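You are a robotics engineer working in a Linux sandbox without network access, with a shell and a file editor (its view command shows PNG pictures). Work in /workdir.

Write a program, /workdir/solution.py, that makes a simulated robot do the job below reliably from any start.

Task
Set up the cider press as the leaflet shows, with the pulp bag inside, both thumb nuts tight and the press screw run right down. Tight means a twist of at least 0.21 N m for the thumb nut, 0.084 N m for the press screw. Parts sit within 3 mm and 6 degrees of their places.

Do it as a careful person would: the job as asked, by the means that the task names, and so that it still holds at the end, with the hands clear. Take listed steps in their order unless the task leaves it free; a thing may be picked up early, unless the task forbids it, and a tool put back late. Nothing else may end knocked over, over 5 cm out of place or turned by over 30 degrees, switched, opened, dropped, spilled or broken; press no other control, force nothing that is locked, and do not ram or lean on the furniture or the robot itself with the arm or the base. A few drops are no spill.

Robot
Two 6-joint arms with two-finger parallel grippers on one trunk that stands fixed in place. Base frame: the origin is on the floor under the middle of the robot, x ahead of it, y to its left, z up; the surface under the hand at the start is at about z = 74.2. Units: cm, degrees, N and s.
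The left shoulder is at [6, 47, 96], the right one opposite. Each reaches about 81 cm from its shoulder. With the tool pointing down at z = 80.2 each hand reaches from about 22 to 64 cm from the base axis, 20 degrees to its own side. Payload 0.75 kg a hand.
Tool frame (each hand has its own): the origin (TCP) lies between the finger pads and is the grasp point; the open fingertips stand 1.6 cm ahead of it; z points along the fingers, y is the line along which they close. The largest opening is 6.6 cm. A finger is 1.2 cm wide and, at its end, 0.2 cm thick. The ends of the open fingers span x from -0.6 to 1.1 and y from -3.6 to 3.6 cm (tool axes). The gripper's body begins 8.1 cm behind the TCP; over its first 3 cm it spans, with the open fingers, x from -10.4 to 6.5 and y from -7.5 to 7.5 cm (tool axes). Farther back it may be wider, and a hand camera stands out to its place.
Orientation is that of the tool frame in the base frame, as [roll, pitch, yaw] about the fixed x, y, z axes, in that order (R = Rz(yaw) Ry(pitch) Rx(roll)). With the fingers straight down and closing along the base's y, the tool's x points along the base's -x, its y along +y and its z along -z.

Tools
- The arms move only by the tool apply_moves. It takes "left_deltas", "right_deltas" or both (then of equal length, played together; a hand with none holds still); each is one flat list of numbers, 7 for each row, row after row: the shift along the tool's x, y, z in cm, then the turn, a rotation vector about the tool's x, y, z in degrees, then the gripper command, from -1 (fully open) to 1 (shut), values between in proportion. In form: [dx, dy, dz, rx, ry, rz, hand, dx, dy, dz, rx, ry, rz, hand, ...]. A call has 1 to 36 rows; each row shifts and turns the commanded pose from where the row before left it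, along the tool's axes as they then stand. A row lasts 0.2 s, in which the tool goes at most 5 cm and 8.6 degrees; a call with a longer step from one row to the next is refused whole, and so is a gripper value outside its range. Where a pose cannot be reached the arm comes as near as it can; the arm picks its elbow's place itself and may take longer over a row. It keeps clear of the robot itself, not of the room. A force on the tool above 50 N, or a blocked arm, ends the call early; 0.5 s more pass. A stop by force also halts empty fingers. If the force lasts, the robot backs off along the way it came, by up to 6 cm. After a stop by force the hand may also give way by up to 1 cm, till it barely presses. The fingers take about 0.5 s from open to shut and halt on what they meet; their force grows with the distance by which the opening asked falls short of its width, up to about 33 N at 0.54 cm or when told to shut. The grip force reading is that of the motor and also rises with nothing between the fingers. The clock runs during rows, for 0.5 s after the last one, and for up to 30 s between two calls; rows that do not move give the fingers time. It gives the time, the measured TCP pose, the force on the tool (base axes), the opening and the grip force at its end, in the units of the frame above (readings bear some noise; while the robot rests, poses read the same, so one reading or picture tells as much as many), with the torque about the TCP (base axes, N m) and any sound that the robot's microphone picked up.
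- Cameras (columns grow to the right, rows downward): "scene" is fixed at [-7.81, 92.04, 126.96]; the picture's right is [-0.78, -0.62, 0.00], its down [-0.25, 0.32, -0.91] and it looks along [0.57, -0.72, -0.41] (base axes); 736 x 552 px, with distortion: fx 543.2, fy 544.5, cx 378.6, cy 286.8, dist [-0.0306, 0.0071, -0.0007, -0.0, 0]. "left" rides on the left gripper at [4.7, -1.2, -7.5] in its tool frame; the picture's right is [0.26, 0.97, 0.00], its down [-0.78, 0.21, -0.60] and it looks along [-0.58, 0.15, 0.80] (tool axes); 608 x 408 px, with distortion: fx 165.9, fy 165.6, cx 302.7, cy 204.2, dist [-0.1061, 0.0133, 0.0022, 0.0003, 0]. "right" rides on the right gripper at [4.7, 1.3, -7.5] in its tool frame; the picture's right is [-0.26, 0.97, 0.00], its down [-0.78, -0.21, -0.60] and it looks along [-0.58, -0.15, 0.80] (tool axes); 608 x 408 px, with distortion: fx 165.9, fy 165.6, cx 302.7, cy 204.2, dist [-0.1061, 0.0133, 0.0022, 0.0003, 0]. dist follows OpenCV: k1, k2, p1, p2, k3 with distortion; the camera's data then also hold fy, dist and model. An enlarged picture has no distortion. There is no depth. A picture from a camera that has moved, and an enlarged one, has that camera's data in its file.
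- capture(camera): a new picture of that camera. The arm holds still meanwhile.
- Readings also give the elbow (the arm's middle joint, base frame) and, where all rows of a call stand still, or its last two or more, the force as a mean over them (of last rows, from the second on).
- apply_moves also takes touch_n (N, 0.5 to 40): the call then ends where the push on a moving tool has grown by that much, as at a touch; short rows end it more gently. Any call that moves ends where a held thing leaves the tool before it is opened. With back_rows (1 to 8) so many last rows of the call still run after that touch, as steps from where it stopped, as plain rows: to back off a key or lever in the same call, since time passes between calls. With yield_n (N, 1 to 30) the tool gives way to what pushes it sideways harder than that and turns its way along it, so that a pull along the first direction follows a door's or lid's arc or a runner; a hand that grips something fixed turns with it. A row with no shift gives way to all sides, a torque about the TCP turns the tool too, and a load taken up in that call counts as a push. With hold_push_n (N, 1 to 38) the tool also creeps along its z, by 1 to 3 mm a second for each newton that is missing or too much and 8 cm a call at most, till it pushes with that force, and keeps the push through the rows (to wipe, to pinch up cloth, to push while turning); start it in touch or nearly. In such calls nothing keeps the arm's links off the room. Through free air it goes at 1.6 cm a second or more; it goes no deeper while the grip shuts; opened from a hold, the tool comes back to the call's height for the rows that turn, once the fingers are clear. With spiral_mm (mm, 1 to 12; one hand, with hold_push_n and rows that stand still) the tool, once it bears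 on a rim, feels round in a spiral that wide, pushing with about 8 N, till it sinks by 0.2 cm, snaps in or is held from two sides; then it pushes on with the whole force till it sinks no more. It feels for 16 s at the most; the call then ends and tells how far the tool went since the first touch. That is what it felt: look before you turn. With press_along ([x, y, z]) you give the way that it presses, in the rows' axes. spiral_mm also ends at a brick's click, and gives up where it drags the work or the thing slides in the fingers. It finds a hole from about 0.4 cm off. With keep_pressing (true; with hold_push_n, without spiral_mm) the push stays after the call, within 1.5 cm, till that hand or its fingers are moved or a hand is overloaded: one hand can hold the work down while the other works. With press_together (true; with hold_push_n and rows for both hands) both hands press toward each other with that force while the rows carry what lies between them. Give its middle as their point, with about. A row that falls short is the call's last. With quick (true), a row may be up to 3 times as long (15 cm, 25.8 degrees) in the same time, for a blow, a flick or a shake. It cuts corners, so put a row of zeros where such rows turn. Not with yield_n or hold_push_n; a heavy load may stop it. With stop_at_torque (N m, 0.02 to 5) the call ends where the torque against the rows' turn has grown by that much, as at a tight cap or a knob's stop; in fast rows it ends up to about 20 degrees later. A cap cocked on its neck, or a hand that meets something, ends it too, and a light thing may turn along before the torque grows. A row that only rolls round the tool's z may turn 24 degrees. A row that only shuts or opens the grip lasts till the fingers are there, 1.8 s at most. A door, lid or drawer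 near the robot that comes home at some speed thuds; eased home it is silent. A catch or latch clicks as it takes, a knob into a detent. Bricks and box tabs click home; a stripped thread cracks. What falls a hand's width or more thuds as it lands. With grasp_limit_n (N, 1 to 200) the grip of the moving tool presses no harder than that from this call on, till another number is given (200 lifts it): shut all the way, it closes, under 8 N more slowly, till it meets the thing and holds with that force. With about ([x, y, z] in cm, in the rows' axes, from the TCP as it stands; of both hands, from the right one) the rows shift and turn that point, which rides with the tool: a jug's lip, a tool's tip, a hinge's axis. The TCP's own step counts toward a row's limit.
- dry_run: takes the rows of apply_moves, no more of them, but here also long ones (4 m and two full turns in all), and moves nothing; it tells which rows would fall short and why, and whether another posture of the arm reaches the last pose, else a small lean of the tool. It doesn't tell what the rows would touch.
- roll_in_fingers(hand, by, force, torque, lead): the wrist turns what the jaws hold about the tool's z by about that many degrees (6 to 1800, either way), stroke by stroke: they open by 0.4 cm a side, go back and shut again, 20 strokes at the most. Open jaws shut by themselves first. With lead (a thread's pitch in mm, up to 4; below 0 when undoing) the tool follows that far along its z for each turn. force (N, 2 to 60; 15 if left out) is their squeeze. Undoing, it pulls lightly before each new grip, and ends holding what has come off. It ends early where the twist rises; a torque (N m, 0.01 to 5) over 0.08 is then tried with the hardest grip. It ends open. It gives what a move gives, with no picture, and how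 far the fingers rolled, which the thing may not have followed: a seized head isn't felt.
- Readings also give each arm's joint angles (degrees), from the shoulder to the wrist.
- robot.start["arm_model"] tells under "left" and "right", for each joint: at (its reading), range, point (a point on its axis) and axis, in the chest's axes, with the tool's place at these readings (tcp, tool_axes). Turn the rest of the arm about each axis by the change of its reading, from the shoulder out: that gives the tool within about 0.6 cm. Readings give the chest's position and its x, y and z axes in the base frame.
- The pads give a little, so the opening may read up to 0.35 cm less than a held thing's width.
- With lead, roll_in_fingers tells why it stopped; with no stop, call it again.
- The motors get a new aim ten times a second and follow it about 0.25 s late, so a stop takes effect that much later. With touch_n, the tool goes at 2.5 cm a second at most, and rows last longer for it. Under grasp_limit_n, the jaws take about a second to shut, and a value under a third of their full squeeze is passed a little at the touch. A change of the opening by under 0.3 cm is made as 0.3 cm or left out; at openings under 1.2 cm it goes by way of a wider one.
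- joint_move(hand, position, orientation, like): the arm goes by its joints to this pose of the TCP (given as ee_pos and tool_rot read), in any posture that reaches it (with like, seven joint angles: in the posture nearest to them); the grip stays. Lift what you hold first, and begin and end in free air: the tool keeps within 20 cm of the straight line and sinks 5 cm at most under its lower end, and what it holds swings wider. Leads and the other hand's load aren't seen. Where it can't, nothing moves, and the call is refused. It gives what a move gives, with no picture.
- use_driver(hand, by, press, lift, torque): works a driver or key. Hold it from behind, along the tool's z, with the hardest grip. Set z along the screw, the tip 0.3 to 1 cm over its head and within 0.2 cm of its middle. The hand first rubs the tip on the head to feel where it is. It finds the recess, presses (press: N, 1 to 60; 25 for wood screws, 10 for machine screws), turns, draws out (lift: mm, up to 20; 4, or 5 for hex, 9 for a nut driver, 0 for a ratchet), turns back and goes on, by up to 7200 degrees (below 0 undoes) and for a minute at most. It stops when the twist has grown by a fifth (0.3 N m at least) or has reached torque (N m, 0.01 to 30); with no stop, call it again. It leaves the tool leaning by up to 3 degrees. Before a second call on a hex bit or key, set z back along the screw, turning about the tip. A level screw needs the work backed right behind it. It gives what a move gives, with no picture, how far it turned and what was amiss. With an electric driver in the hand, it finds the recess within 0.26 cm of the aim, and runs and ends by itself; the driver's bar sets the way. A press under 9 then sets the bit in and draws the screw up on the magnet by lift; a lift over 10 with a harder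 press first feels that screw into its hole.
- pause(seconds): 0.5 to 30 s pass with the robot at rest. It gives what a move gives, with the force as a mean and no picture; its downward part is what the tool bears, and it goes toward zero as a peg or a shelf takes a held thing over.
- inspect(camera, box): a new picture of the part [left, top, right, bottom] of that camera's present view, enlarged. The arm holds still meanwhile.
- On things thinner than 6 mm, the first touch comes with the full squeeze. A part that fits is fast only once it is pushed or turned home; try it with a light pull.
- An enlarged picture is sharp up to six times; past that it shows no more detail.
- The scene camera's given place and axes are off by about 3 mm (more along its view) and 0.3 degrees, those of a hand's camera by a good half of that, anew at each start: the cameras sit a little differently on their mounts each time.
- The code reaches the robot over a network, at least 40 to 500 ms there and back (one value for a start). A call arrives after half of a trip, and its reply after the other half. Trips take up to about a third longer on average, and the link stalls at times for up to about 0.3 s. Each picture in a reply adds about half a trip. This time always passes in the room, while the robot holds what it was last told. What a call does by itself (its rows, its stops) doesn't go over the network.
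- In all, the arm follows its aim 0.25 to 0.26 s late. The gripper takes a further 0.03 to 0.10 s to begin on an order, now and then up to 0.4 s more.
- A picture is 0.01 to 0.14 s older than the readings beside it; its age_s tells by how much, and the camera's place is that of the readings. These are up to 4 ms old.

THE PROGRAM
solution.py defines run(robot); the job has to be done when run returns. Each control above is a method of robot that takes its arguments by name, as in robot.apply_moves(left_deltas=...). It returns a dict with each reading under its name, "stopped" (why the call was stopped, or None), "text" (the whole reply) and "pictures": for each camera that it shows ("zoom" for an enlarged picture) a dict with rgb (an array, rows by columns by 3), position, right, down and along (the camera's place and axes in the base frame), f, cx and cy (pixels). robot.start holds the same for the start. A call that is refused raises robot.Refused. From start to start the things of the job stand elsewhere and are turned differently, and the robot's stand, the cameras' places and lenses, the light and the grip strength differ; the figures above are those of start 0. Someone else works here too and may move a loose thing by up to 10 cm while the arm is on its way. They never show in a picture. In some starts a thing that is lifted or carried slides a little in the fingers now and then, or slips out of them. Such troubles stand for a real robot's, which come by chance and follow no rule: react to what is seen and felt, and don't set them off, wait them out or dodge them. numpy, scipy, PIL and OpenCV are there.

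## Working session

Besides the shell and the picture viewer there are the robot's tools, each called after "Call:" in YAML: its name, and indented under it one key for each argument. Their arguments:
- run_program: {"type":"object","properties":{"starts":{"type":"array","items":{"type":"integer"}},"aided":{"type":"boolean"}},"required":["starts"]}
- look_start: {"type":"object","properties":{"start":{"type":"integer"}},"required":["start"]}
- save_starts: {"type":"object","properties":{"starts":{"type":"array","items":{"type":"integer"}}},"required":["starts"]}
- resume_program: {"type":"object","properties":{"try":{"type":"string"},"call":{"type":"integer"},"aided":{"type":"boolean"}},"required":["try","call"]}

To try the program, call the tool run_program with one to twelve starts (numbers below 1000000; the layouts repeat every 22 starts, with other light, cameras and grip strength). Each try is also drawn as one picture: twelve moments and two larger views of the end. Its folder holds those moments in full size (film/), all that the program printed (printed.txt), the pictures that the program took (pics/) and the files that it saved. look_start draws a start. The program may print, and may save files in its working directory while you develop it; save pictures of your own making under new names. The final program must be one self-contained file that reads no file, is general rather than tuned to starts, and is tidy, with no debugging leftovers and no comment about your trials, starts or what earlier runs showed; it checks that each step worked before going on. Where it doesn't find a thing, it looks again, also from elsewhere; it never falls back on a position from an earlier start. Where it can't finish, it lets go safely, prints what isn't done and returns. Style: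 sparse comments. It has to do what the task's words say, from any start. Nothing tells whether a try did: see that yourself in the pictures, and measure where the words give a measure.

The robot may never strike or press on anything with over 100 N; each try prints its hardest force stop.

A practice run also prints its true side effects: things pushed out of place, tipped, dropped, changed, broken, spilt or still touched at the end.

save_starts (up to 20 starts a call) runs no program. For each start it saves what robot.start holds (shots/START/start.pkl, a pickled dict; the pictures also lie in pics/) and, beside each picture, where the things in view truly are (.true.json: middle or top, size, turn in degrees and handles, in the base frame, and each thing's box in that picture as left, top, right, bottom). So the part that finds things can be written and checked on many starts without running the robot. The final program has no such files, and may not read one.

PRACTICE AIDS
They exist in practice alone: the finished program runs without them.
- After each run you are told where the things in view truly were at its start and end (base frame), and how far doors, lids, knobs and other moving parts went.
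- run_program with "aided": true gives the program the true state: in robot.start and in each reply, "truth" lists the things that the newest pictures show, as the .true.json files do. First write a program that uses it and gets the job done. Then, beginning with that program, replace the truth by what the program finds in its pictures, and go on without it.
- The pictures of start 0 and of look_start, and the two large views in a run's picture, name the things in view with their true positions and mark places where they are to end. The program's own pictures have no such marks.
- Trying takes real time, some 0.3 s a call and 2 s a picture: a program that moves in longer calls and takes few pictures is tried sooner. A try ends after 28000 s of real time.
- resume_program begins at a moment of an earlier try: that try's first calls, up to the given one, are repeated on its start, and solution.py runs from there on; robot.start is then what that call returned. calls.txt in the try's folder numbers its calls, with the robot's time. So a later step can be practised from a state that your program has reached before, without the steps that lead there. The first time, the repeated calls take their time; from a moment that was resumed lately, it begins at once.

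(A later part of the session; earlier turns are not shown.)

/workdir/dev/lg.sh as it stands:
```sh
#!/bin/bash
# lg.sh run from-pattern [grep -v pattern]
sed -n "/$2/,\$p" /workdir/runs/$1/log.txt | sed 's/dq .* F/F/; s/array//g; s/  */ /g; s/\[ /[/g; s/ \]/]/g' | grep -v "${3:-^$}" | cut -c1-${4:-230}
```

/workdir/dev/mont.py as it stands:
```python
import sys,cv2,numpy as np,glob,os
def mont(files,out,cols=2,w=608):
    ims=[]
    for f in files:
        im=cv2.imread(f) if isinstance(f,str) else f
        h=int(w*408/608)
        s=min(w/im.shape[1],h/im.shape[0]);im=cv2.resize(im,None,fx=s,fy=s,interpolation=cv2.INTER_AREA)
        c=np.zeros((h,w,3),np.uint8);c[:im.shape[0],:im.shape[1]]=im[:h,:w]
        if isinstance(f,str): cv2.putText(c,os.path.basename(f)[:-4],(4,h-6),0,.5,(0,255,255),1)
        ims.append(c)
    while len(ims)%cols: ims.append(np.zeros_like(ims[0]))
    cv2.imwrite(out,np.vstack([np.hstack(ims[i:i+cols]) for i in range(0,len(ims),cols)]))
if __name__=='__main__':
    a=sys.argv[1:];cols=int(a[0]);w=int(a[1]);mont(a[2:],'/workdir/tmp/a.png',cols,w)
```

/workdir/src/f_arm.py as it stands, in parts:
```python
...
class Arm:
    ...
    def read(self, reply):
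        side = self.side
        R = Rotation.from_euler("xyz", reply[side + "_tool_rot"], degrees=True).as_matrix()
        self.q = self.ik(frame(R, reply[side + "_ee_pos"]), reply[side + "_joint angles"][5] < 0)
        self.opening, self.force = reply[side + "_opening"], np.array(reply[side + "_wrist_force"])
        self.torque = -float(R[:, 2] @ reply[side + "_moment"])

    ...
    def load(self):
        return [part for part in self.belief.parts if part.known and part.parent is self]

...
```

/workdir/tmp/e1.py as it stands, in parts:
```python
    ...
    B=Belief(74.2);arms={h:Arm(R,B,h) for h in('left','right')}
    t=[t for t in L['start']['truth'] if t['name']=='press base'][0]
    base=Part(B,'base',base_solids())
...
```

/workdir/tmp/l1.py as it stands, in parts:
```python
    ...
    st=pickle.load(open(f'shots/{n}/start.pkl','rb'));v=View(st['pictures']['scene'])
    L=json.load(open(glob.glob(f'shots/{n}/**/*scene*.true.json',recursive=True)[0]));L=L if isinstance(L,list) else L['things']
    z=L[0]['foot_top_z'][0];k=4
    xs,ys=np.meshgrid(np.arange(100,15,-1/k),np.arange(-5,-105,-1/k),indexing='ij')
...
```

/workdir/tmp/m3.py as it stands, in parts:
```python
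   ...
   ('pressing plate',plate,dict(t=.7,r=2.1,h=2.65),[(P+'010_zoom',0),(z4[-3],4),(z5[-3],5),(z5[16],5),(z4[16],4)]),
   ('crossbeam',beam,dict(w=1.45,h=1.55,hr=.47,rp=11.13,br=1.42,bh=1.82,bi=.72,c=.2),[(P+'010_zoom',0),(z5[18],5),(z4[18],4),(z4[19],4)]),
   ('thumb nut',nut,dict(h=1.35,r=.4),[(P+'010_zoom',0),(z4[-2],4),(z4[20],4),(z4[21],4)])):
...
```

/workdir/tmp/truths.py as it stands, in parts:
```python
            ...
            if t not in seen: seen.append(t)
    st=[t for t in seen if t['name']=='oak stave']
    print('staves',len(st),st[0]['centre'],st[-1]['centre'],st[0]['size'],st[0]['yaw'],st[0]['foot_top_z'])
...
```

```bash
cd /workdir; dev/lg.sh 015_start2 "STAGE kit" "close_in\| mv \| ob \|^ \|stops so far: [0-9]*\(, the hardest at [0-9]* N\)\?$" 170 | sed -n '/ rim /,$p'; echo; dev/lg.sh 015_start11 "STAGE s0" "close_in\| mv \| ob \|^ " 300; grep "bag" runs/015_start1/log.txt | head
```

```text
#108 t191 rim 0.6
#109 t194 towed [-2.37 1.13 0.] [15.3 -9.6 4.] 0.43 [-0.51 3. 4.44 0.14]
#110 t196 towed [-0.51 0.18 0.] [17.3 -9.8 4.1] 0.38 [-0.62 3.43 4.66 -1.33]
#117 t206 base at [43.55 18.6 73.92] -168.95465954562388 -164.6188788827421 -0.04669047326962783
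#117 t206 STAGE tow
#127 t228 grip stave 0.84 0.9439492520015426
#138 t251 grip stave 0.84 0.9441908172412258
#154 t272 lower stave 0 1.4909967144677552 2.2227825489220523 [0.03 0.03 0. 0.16 0.05 -0.01] [-0.9 1.1 5.9]
#155 t274 seated stave 1.2954151806529666 [-0.37 -0.06 0. 1.3 0.69 -1.18] [-11.8 12.4 29.3]
#158 t277 mounted stave True [-0.21 0.2 1.2] [2.84 -4.43 57.05]
#158 t277 STAGE s0
#167 t295 grip stave 0.84 0.9444196428482843
#177 t313 grip stave 0.84 0.9446434568217184
#191 t335 lower stave 0 1.4933392621558568 2.223848137934462 [-0.04 -0.02 -0. 0.22 0.22 -0.15] [0.6 0.4 1.2]
#192 t337 seated stave 0.4754191549883444 [-0.17 0.05 -0. 0.43 0.44 -0.05] [0.3 1.2 15.3]
#195 t341 mounted stave True [-0.3 0.22 0.24] [0.65 -0.89 57.29]
#195 t341 STAGE s1
#205 t366 grip stave 0.84 0.9453975030042627
#216 t390 grip stave 0.84 0.9453460248023685
#227 t407 lower stave 0 1.2474880673049995 2.225502100055576 [-0.05 -0.06 0. -0.09 -0.13 -0.11] [2.2 -0.4 1.4]
#228 t409 seated stave 0.47833092664659205 [-0.17 -0.01 -0. 0.33 0.16 -0.33] [1.7 1.2 15.]
#231 t413 mounted stave True [-0.19 0.05 0.63] [0.36 -0.7 57.29]
#231 t413 STAGE s2
#240 t430 grip stave 0.84 0.9466231322762915
#250 t451 grip stave 0.84 0.9465470190302694
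#262 t468 lower stave 0 1.4005506488056056 2.228329440633759 [-0.08 0.01 0. 0.19 -0.09 -0.08] [0. -1. 0.7]
#263 t470 seated stave 0.2518510600498445 [-0.15 0.01 0. 0.65 0.13 -0.08] [-0.9 2.1 14.7]
#266 t474 mounted stave True [-0.11 -0.08 0.13] [0.43 0.03 57.29]
#266 t474 STAGE s3
#279 t501 grip stave 0.84 0.9470206035771107
#289 t522 grip stave 0.84 0.947145773786476
#305 t548 lower stave 0 0.9498568471500022 2.229739009122329 [0.06 -0.02 -0. -0.32 -0.09 0.2] [0.4 1.7 7.1]
#306 t550 seated stave 0.9483606681820902 [-0.26 -0.01 0. 0.75 0.46 -0.79] [-3.5 5.4 19.6]
#309 t554 mounted stave True [-0.09 0.03 0.15] [0.58 -0.38 57.29]
#309 t554 STAGE s4
#318 t572 grip stave 0.84 0.948094075230677
#328 t592 grip stave 0.84 0.9480768681143944
#340 t614 lower stave 0 1.3764584252644312 2.2319309603526367 [0. 0.02 0. 0.15 -0.13 -0.27] [0.1 -0.3 1.4]
#341 t616 seated stave 0.36106690862459345 [-0.13 0.08 0. 0.43 0.37 -0.01] [-4.1 3.3 15.7]
#344 t620 mounted stave True [-0.02 -0. 0.08] [0.15 -0.07 57.3]
#344 t620 STAGE s5
#354 t643 grip stave 0.84 0.9482980621738883
#364 t664 grip stave 0.84 0.9483025760385669
#376 t686 lower stave 0 1.206226372119744 2.2324623144241262 [0. 0. 0. -0.14 -0.01 0.01] [0. -0.3 0.9]
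#377 t688 seated stave 0.2817687477590738 [-0.19 0.12 -0. 0.12 0.53 0.05] [-3.9 1.7 11.5]
#380 t691 mounted stave True [-0.04 0.01 0.07] [0.34 -0.12 57.29]
#380 t691 STAGE s6
#389 t709 grip stave 0.84 0.9491190606384527
#399 t729 grip stave 0.84 0.9491249627347618
#411 t751 lower stave 0 1.3240919006366454 2.234398349771418 [0.01 0.04 0. -0.1 0.03 0.25] [1. 0.5 0.6]
#412 t753 seated stave 0.3487720509127854 [-0.14 0.18 0. 0.31 0.58 0.22] [-6.8 0.6 15.7]
#415 t757 mounted stave True [-0.02 0.03 0.12] [0.22 0.51 57.29]
#415 t757 STAGE s7
#424 t775 grip stave 0.84 0.9487967296794151
#434 t795 grip stave 0.84 0.9487808874186179
#450 t824 lower stave 0 1.376815453716361 2.2335883391313294 [-0.05 0.01 0. -0.05 0.11 -0.25] [0.6 -0.2 0.2]
#451 t825 seated stave 0.2591665607032496 [-0.05 0.17 0. -0.19 0.76 -0.01] [-2.6 1.1 14.1]
#454 t828 mounted stave True [0.02 0.08 0.15] [0.35 -0.28 57.29]
#454 t828 STAGE s8
#463 t848 grip stave 0.84 0.9489738806113167
#473 t864 grip stave 0.84 0.9489699679486725
#484 t880 lower stave 0 1.4385772953305462 2.2340334662124994 [-0.09 0.01 0. 0.08 -0.2 -0.52] [0.2 -1. 0.8]
#485 t882 seated stave 0.26849530658347476 [-0.16 0.08 -0. 0.59 0.03 -0.25] [-2.2 4.3 16.6]
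#488 t886 mounted stave True [0.01 0.03 0.06] [-0. -0.09 57.3]
#488 t886 STAGE s9
#497 t904 grip hoop 1.49 1.630444359169598
#512 t930 lower hoop 0 1.0721887775819425 1.6106813972402696 [-0.09 -0. 0.02 0.07 0.26 0.13] [-0.4 -0.5 1.9]
#513 t932 seated hoop 0.5485140147524561 [-0.33 0.19 0.06 0.69 0.91 -0.14] [0.5 -0.7 8.6]
#516 t935 mounted hoop False [-0.32 0.27 0.56] [0.77 -0.85 57.28]
#516 t935 STAGE hoop
#526 t956 grip bag 2.28 1.8768940709851356
#536 t969 grip bag 2.04 1.8767289671107226
#549 t990 ! apply_moves stops so far: 1, the hardest at 50 N | stopped in row 4 (left hand): the force on the tool passed its limit at 50 N (the readings are from after t
#550 t992 lower bag 0 13.588402410207323 11.833270013677083 [-0.12 0.26 0.02 1.69 2.73 -0.38] [-2.8 -1.1 33.9]
#562 t1008 ! apply_moves stops so far: 2, the hardest at 59 N | stopped in row 4 (left hand): the force on the tool passed its limit at 59 N (the readings are from after 
#568 t1017 ! apply_moves stops so far: 3, the hardest at 59 N | stopped in row 3 (left hand): the force on the tool passed its limit at 58 N (the readings are from after 
#568 t1017 lower bag 1 13.590821620860822 11.833270013677083 [-0.02 0.42 0.01 1.34 1.77 0.57] [-0.4 -0.4 -0.2]
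#584 t1039 lower bag 2 11.21032494712216 11.833270013677083 [-0.08 0.14 0. 0.49 0.28 0.1] [-0.1 -0.4 1.9]
#585 t1042 ! apply_moves stops so far: 4, the hardest at 60 N | stopped in row 10 (left hand): the force on the tool passed its limit at 60 N (the readings are from after
#585 t1042 seated bag 10.743408165052145 [-0.23 -0.07 0.04 2.71 2.98 0.71] [-2.9 1.8 3.7]
#588 t1046 mounted bag True [-0.68 0.76 10.81] [3.67 -5.25 56.94]
#588 t1046 STAGE bag
#596 t1061 grip plate 4.25 4.229154458120581
#597 t1063 TROUBLE Trouble('no clear way for the left arm') best -0.8
<run_path>.Trouble: no clear way for the left arm


#152 t268 STAGE s0
#161 t285 grip stave 0.87 0.9622251710364712
#172 t306 grip stave 0.84 0.9623184982447314
#176 t316 ! apply_moves left hand out of reach, approached as far as the arm can: row 20 (row 20: joint 5 at its end (1 is at the shoulder); short by 0.7 cm and 1.0 degrees)
#176 t316 TROUBLE Trouble('the left arm was stopped') best -0.7
<run_path>.Trouble: the left arm was stopped

#57 t100 candidate bag 1.1637649536132812
#59 t103   ob 41 r f463 bag 0.23 [0. 0. 0. 0. 0. 0.]
#59 t103 confirm bag [ 21.78 -37.88  73.32] 0.39 0.1959514617919922
#59 t103 candidate bag 1.0929043292999268
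#61 t108   ob 42 l f463 bag 0.36 [0. 0. 0. 0. 0. 0.]
#61 t108 confirm bag [21.45 32.78 73.32] 0.39 0.0846792459487915
#61 t108 candidate bag 1.092645287513733
#63 t110   ob 43 r f462 bag 0.23 [0. 0. 0. 0. 0. 0.]
#63 t110 confirm bag [ 21.78 -41.22  73.32] 0.39 0.21065373718738556
#63 t110 candidate bag 1.0847764015197754
```

```bash
cd /workdir; dev/lg.sh 015_start6 "STAGE beam" "close_in\| mv \| ob \|^ " 150
```

```text
#167 t303 STAGE beam
#178 t327 grip nut 2.67 2.7928072772661507
#190 t353 lower nut 0 -0.07564766433067405 0.6 [0.08 -0.06 0. -0.13 -0.2 0.47] [-2.1 1.3 5.2]
#191 t355 seated nut -0.07818902529936622 [0.08 -0.06 0. -0.04 -0.09 0.46] [-0.5 -1.3 10.9]
#192 t361 stroke nut 0 False 299.5567313998656 0.014082325154592462 2.7 [-3.1 2.6 -0.1] [37.09 3.32 92.59]
#195 t366 height [11.09 -0.01 17.96]
#198 t371 grip nut 2.67 2.7957358840018642
#200 t378 stroke nut 1 False 300.1413204904276 0.009986579318752182 2.67 [-1.4 2.2 0.8] [37.16 3.36 92.9]
#203 t383 height [11.09 0. 17.85]
#206 t388 grip nut 2.67 2.796063929538221
#208 t396 stroke nut 2 False 299.7527897460575 0.028538281424315567 2.67 [-0.4 2.5 1.2] [37.08 3.38 92.66]
#211 t400 height [11.1 -0. 17.75]
#214 t406 grip nut 2.67 2.7962952794039886
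#216 t413 stroke nut 3 False 299.71701674813926 0.01592332149689307 2.67 [-2.6 3.1 8.4] [37.24 3.31 92.7]
#219 t418 height [11.1 -0. 17.61]
#222 t423 grip nut 2.67 2.7964553619672876
#224 t430 stroke nut 4 False 299.5842069587708 0.033762253544099126 2.67 [2.1 -2.7 0.2] [37.12 3.4 92.7]
#227 t435 height [11.11 0.01 17.52]
#230 t440 grip nut 2.67 2.796591174199875
#232 t448 stroke nut 5 False 299.7395495824626 0.03631811090209547 2.65 [0.1 -0.3 1.5] [37.23 3.3 92.49]
#235 t453 height [11.07 0.03 17.33]
#238 t458 grip nut 2.65 2.7977698239659596
#240 t463 ! apply_moves stopped in row 12 (left hand): the torque grew by the amount asked; the commanded pose is now the measured one
#240 t463 stroke nut 6 True 120.63654073022153 -0.25260777197269346 2.67 [0.1 1.5 -0.9] [37.24 3.29 92.19]
#241 t464 probe 2.2044809936395673 -30.233933609699864 0.015237771559974467
#242 t465 probe 4.102242693618791 -30.13169530967909 0.26409125351337187
#243 t466 probe 5.6552558780959075 -29.684708494156204 0.5105756770063185
#246 t470 STAGE nut0
#254 t488 grip nut 2.67 2.797574477216719
#267 t520 lower nut 0 -0.28402814317801983 0.6 [0.09 -0.03 0. 0.03 -0.35 -0.2] [-0.4 -0.6 0.6]
#268 t521 seated nut -0.2833765665087782 [0.09 -0.03 0. 0.03 -0.35 -0.2] [-1.1 -0.9 2.7]
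#269 t527 stroke nut 0 False 299.72502962998294 0.0006583138765501745 2.67 [-1.3 -0.1 0.8] [44.88 23.34 92.59]
#272 t532 height [-11.1 -0.01 17.67]
#275 t537 grip nut 2.67 2.8018789119374876
#277 t544 stroke nut 1 False 299.6817399328004 0.03381251384229438 2.67 [-2.6 0.2 3.] [44.71 23.37 92.66]
#280 t549 height [-11.09 -0. 17.56]
#283 t554 grip nut 2.67 2.8028578450991
#285 t562 stroke nut 2 False 299.5589469686847 0.022165860593448165 2.67 [-0.4 0.8 3.3] [44.74 23.35 92.36]
#288 t567 height [-11.1 -0.01 17.43]
#291 t572 grip nut 2.67 2.803471815667761
#293 t579 stroke nut 3 False 299.4768486465199 0.04198327998719908 2.67 [-1. 0.3 3.9] [44.72 23.39 92.34]
#296 t584 height [-11.08 -0.01 17.33]
#299 t590 grip nut 2.67 2.8045701496852486
#301 t597 stroke nut 4 False 299.5332340167232 0.029008899527061042 2.62 [-1.8 0.4 2.2] [44.75 23.4 92.21]
#304 t601 height [-11.1 -0.01 17.21]
#307 t607 grip nut 2.62 2.804903407288422
#309 t614 stroke nut 5 False 299.84561881744776 0.038619177082619464 2.62 [-3.3 1.3 4.8] [44.7 23.38 92.07]
#312 t619 height [-11.11 0. 17.12]
#315 t625 grip nut 0.0 2.804903407288422
#315 t625 TROUBLE Trouble('the nut cannot be gripped again') Traceback (most recent call last):
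<run_path>.Trouble: the nut cannot be gripped again
```

```bash
cd /workdir; dev/lg.sh 015_start6 "^#309" "^ " 200; dev/lg.sh 015_start2 "^#128" "^ " 190 | sed '/STAGE s0/q'; cd runs/015_start2/ob; python3 /workdir/dev/mont.py 3 600 $(ls 013*.jpg | head -1) $(ls 014*.jpg | tail -1) 0158*.jpg 0195*.jpg 0231*.jpg 0266*.jpg 0488*.jpg 0516*.jpg ../../015_start6/ob/0312*.jpg
```

```text
#309 t614 stroke nut 5 False 299.84561881744776 0.038619177082619464 2.62 [-3.3 1.3 4.8] [44.7 23.38 92.07]
#312 t619 ob 94 l f801 nut 0.14 [0. 0. 0. 0. 0. 0.] beam 0.09 [0. 0. 0. 0. 0. 0.]
#312 t619 height [-11.11 0. 17.12]
#313 t622 mv l 4 [44.89 23.56 92.77] err [0.06 0.06 -0.07] F [-3. 1. -1.] 
#314 t623 mv l 3 [44.84 23.49 92.51] err [0.01 -0. 0.27] F [-0. 0. 3.] 
#314 t623 close_in [-0.01 0. -0.27] [0.06 -0.02 -0.51]
#315 t625 grip nut 0.0 2.804903407288422
#315 t625 TROUBLE Trouble('the nut cannot be gripped again') Traceback (most recent call last):
<run_path>.Trouble: the nut cannot be gripped again

#128 t230 mv r 6 [29.73 -35.92 83.41] err [0.08 0.01 0.18] F [2. -0. -2.] 
#129 t239 mv r 34 [23.98 -6.27 97.75] err [-0.03 -0.3 -0.75] F [-2. -1. -1.] 
#130 t242 mv l 10 [23.99 0.77 106.54] err [0.01 0.03 -0.4] F [-0. -1. 1.] 
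#131 t242 ob 60 l f595 stave 0.88 [0.07 0.29 0.16 2.5 -0.18 0.59]
#132 t244 mv l 5 [23.97 -1.48 105.74] err [0.05 0.06 -0.21] F [-2. 2. 0.] 
#133 t245 mv l 2 [23.95 -1.67 105.52] err [0.03 -0.13 0.16] F [1. 0. 1.] 
#133 t245 close_in [-0.03 0.13 -0.16] [0.06 -0.22 -0.12]
#134 t245 ob 61 l f519 stave 0.86 [-0.02 0.24 0.25 -0.35 -0.03 0.18]
#135 t247 mv l 4 [23.9 -3.02 104.12] err [-0.05 0.02 -0.12] F [-2. 3. -1.] 
#136 t249 mv l 3 [23.89 -3.17 103.69] err [-0.05 -0.13 0.05] F [0. 0. 0.] 
#136 t249 close_in [0.05 0.13 -0.05] [-0.08 0.14 -0.02]
#137 t250 mv l 2 [23.89 -3.09 103.66] err [-0.06 -0.04 0.02] F [2. -3. -0.] 
#137 t250 close_in [0.06 0.04 -0.02] [0.11 0.01 0.21]
#138 t251 grip stave 0.84 0.9441908172412258
#140 t254 mv r 5 [23.96 -9.74 103.86] err [0.01 0.05 0.05] F [0. 1. -1.] 
#141 t256 mv r 6 [23.81 -19.8 103.91] err [-0.14 -0.06 0.06] F [1. 2. -0.] 
#142 t258 mv l 10 [38.82 16.05 91.53] err [-0.17 0.01 -0.15] F [-1. 0. 1.] 
#143 t258 ob 62 l f388 stave 0.82 [-0.21 -0.07 0.07 -0.15 1.11 1.11] base 0.96 [-0.01 -0.02 -0.03 0.02 0.01 -0.16]
#144 t260 mv l 3 [38.92 16.03 91.17] err [-0.05 -0.05 -0.01] F [1. 0. 1.] 
#145 t261 mv l 3 [39.05 16.07 90.57] err [0.08 -0.01 -0.02] F [0. -0. 1.] 
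#145 t261 close_in [-0.1 -0.04 0.02] [-0.28 0.11 0.16]
#146 t261 ob 63 l f383 stave 0.91 [0.04 0.04 0.04 0.35 -0.35 -0.] base 0.95 [-0.01 -0. -0.02 -0.02 0.03 -0.03]
#147 t263 mv l 2 [39.01 16.11 90.36] err [0.02 0. -0.08] F [-0. -1. 1.] 
#148 t264 mv l 3 [39.02 16.15 90.08] err [0.03 0.05 0.25] F [-1. 2. 8.] 
#148 t264 close_in [-0.08 -0.02 -0.25] [0.15 0.27 -0.1]
#149 t266 mv l 2 [39.03 16.11 90.09] err [0.04 0.01 0.25] F [-3. 4. 6.] 
#149 t266 close_in [-0.1 0.01 -0.25] [0.1 0.36 0.08]
#150 t267 mv l 2 [39.09 16.04 90.08] err [0.1 -0.06 0.24] F [-3. 5. 8.] 
#150 t267 close_in [-0.17 0.1 -0.24] [0.18 0.41 0.08]
#151 t268 mv l 2 [38.93 15.95 89.66] err [-0.06 -0.16 -0.18] F [1. -1. 0.] 
#151 t268 close_in [0.1 0.17 0.18] [0.06 -0.21 0.3]
#152 t269 mv l 2 [38.91 15.96 89.66] err [-0.08 -0.14 -0.18] F [4. -4. 0.] 
#152 t269 close_in [0.12 0.13 0.18] [-0.05 -0.18 -0.12]
#153 t270 mv l 2 [38.91 15.98 89.72] err [-0.08 -0.12 -0.12] F [3. -2. -0.] 
#153 t270 close_in [0.11 0.13 0.12] [0.03 -0.13 -0.12]
#154 t272 mv l 5 [38.96 16.07 88.8] err [-0.03 -0.03 0.17] F [-1. 1. 6.] 
#154 t272 lower stave 0 1.4909967144677552 2.2227825489220523 [0.03 0.03 0. 0.16 0.05 -0.01] [-0.9 1.1 5.9]
#155 t274 mv l 6 [39.36 16.16 88.6] err [0.37 0.06 1.69] F [-12. 12. 29.] 
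#155 t274 seated stave 1.2954151806529666 [-0.37 -0.06 0. 1.3 0.69 -1.18] [-11.8 12.4 29.3]
#157 t277 mv l 6 [39.08 16.54 90.82] err [-0.07 0.12 -0.02] F [0. 0. -1.] 
#158 t277 ob 64 l f509 stave 0.82 [-0.26 0.06 -0.09 -2.55 -2.95 0.01] base 0.94 [0. 0.01 0.03 -0.03 -0.02 -0.02]
#158 t277 mounted stave True [-0.21 0.2 1.2] [2.84 -4.43 57.05]
#158 t277 STAGE s0
```

View /workdir/tmp/a.png

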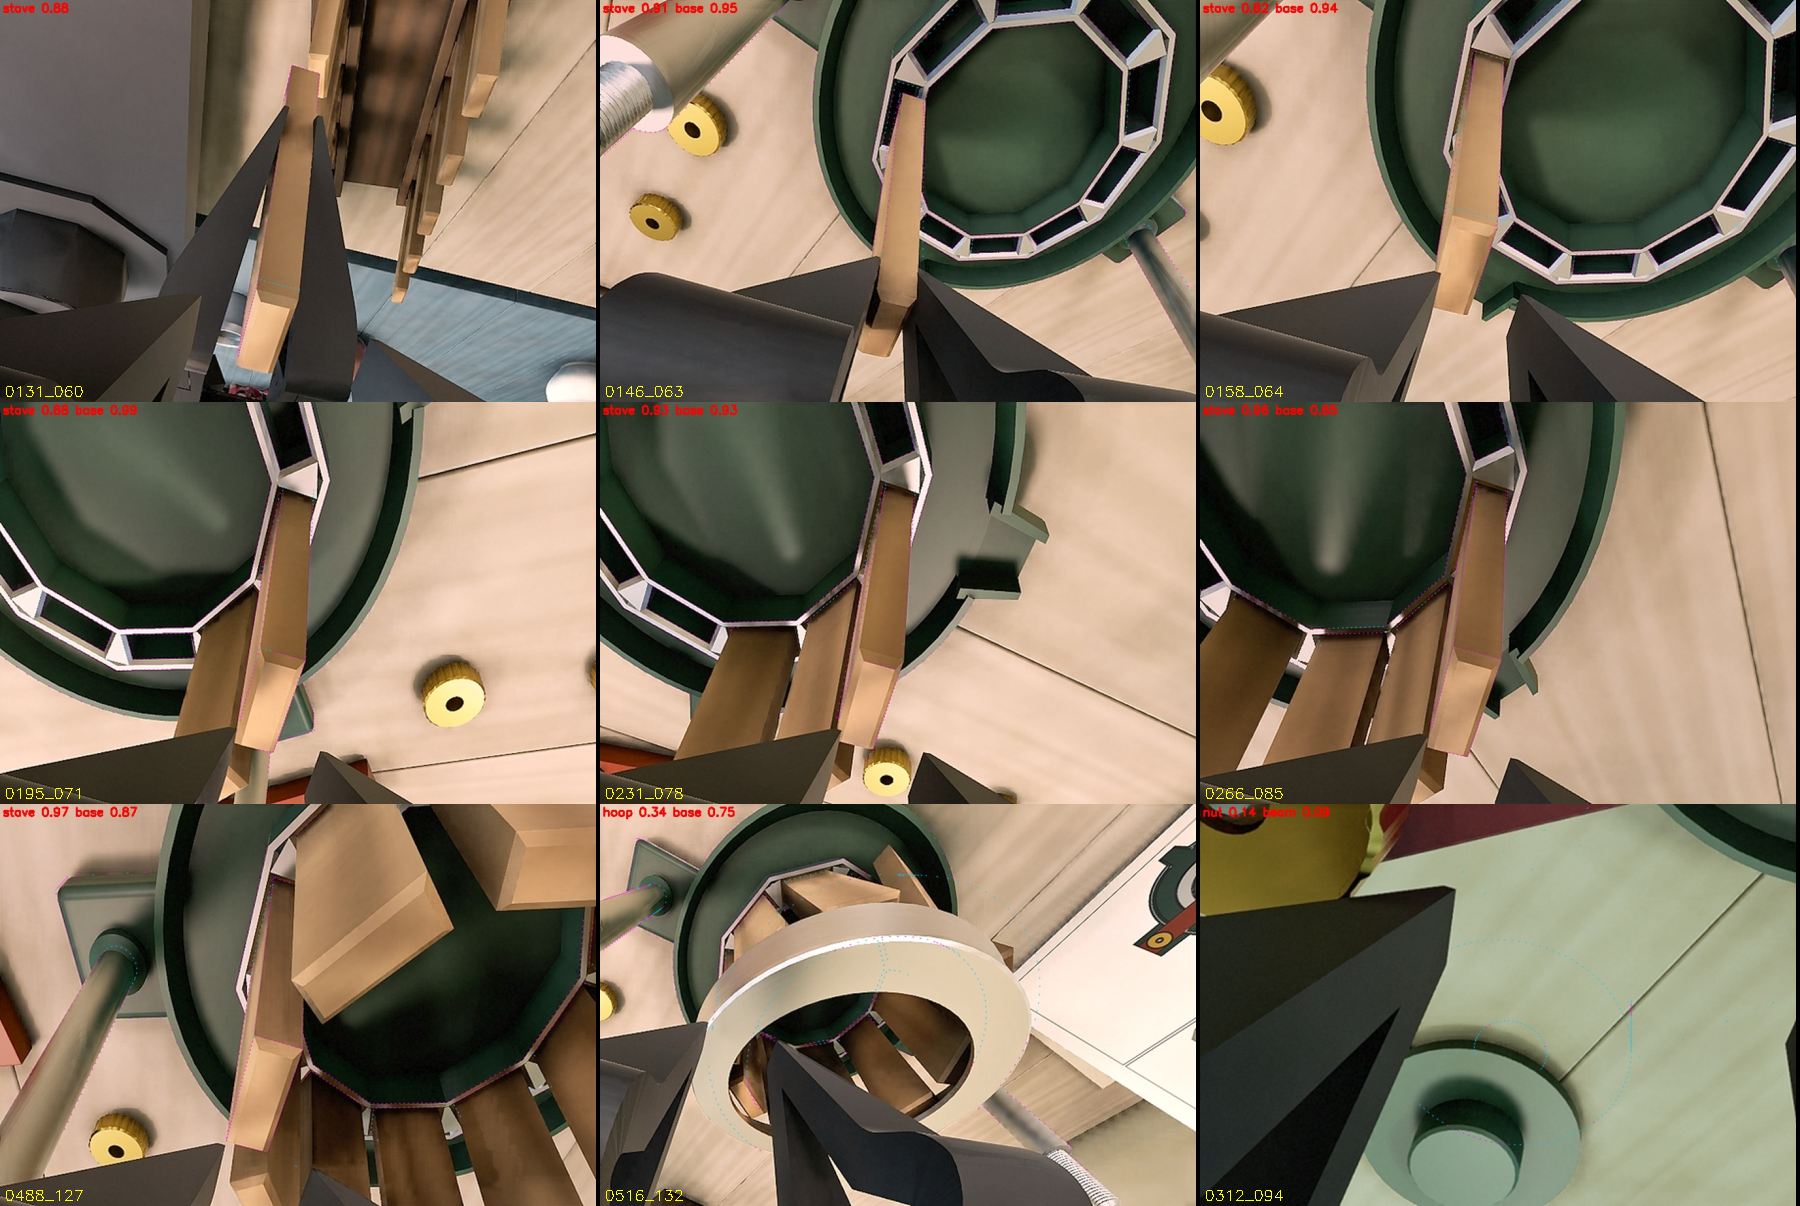

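```bash
cd /workdir; export OMP_NUM_THREADS=1 OPENBLAS_NUM_THREADS=1; cat > dev/rp.py <<'E'
import re,numpy as np
def replies(run):
    out={}
    for blk in re.split(r'^#',open(f'/workdir/runs/{run}/replies.txt').read(),flags=re.M)[1:]:
        d={}
        for l in blk.split('\n')[1:]:
            if ': ' in l:
                k,v=l.split(': ',1)
                try:d[k]=np.array(eval(v),float)
                except Exception:d[k]=v
        out[int(blk.split()[0])]=d
    return out
E
python3 - <<'E'
import sys,json,glob;sys.path.insert(0,'dev')
from rp import *
from scipy.spatial.transform import Rotation
np.set_printoptions(precision=2,suppress=True)
R=replies('015_start2')
for n in (148,154,155,192,228,263,305,306,341,377,412,451,485,513):
    d=R[n];Q=Rotation.from_euler('xyz',d['left_tool_rot'],degrees=True).as_matrix();F=Q.T@d['left_wrist_force'];M=Q.T@d['left_moment']*100
    r=np.cross(F,M)/(F@F);print(n,F,M,[r+F*(z-r[2])/F[2] for z in (-5,0,11)])
for n in range(12):
    L=json.load(open(glob.glob(f'shots/{n}/**/*scene*.true.json',recursive=True)[0]));L=L if isinstance(L,list) else L['things']
    g={t['name']:t for t in L}
    if 'crossbeam' in g and 'oak stave' in g:s=max(g['crossbeam']['size'])/26;print(n,round(s,3),np.array(g['oak stave']['size'])/s,(np.array(g['oak stave']['foot_top_z'])-g['press base']['foot_top_z'][0])/s)
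E
```

```text
148 [ 0.55 -0.18 -8.22] [ 8.37 33.42 -3.9 ] [array([ 4.41, -1.1 , -5.  ]), array([ 4.08, -0.99,  0.  ]), array([ 3.34, -0.74, 11.  ])]
154 [-0.16 -0.39 -6.05] [ 7.05 16.79 -4.31] [array([ 2.68, -1.5 , -5.  ]), array([ 2.81, -1.18,  0.  ]), array([ 3.09, -0.46, 11.  ])]
155 [  7.87  -4.73 -32.67] [ 35.67  21.27 -19.11] [array([ 1.96, -1.65, -5.  ]), array([ 0.75, -0.92,  0.  ]), array([-1.9 ,  0.67, 11.  ])]
192 [ -4.74  -1.04 -14.56] [ 10.4  -30.99  -0.46] [array([-3.76, -1.06, -5.  ]), array([-2.13, -0.7 ,  0.  ]), array([ 1.45,  0.08, 11.  ])]
228 [ -3.    -0.91 -14.82] [ 28.06 -24.75  -6.2 ] [array([-2.68, -2.23, -5.  ]), array([-1.66, -1.92,  0.  ]), array([ 0.57, -1.25, 11.  ])]
263 [ -3.47  -2.45 -14.26] [29.82 -5.85 -4.95] [array([-1.64, -2.93, -5.  ]), array([-0.42, -2.07,  0.  ]), array([ 2.25, -0.18, 11.  ])]
305 [-0.53 -0.09 -7.29] [18.22 18.46 -7.65] [array([ 2.18, -2.62, -5.  ]), array([ 2.54, -2.56,  0.  ]), array([ 3.34, -2.42, 11.  ])]
306 [ -1.63  -4.6  -20.04] [ 45.64  26.45 -16.32] [array([ 0.98, -3.45, -5.  ]), array([ 1.39, -2.3 ,  0.  ]), array([ 2.29,  0.22, 11.  ])]
341 [  0.65  -2.43 -16.37] [19.13 39.83  6.99] [array([ 2.53, -1.94, -5.  ]), array([ 2.33, -1.2 ,  0.  ]), array([ 1.89,  0.43, 11.  ])]
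377 [  1.39  -0.19 -12.18] [-6.34 34.61  2.04] [array([ 3.41,  0.41, -5.  ]), array([2.84, 0.49, 0.  ]), array([ 1.58,  0.66, 11.  ])]
412 [  2.45   2.08 -16.82] [-31.22  31.69  -4.26] [array([ 2.59,  2.5 , -5.  ]), array([1.86, 1.89, 0.  ]), array([ 0.26,  0.53, 11.  ])]
451 [ -2.62   2.93 -13.83] [-26.06  -2.62   0.49] [array([-1.19,  2.89, -5.  ]), array([-0.24,  1.83,  0.  ]), array([ 1.84, -0.5 , 11.  ])]
485 [ -0.55  -3.12 -17.  ] [34.64 32.05  2.88] [array([ 1.62, -2.94, -5.  ]), array([ 1.78, -2.02,  0.  ]), array([ 2.14,  0.  , 11.  ])]
513 [-1.06  0.17 -8.58] [10.16  1.72  3.73] [array([-0.4 , -1.01, -5.  ]), array([ 0.21, -1.11,  0.  ]), array([ 1.57, -1.34, 11.  ])]
0 0.977 [ 2.46  0.92 11.57] [ 1.02 12.59]
1 0.962 [ 2.5   0.94 11.54] [ 0.94 12.58]
2 0.992 [ 2.52  1.01 11.59] [ 1.01 12.5 ]
3 1.035 [ 2.51  0.97 11.6 ] [ 0.97 12.57]
4 1.062 [ 2.54  0.94 11.59] [ 0.94 12.53]
5 1.023 [ 2.54  0.98 11.53] [ 0.98 12.51]
6 0.969 [ 2.48  0.93 11.56] [ 0.93 12.48]
7 0.969 [ 2.48  0.93 11.56] [ 1.03 12.59]
8 1.062 [ 2.54  0.94 11.59] [ 0.94 12.53]
9 0.981 [ 2.55  0.92 11.52] [ 0.92 12.54]
10 1.062 [ 2.54  0.94 11.49] [ 0.94 12.53]
11 1.008 [ 2.48  0.99 11.51] [ 0.99 12.5 ]
```

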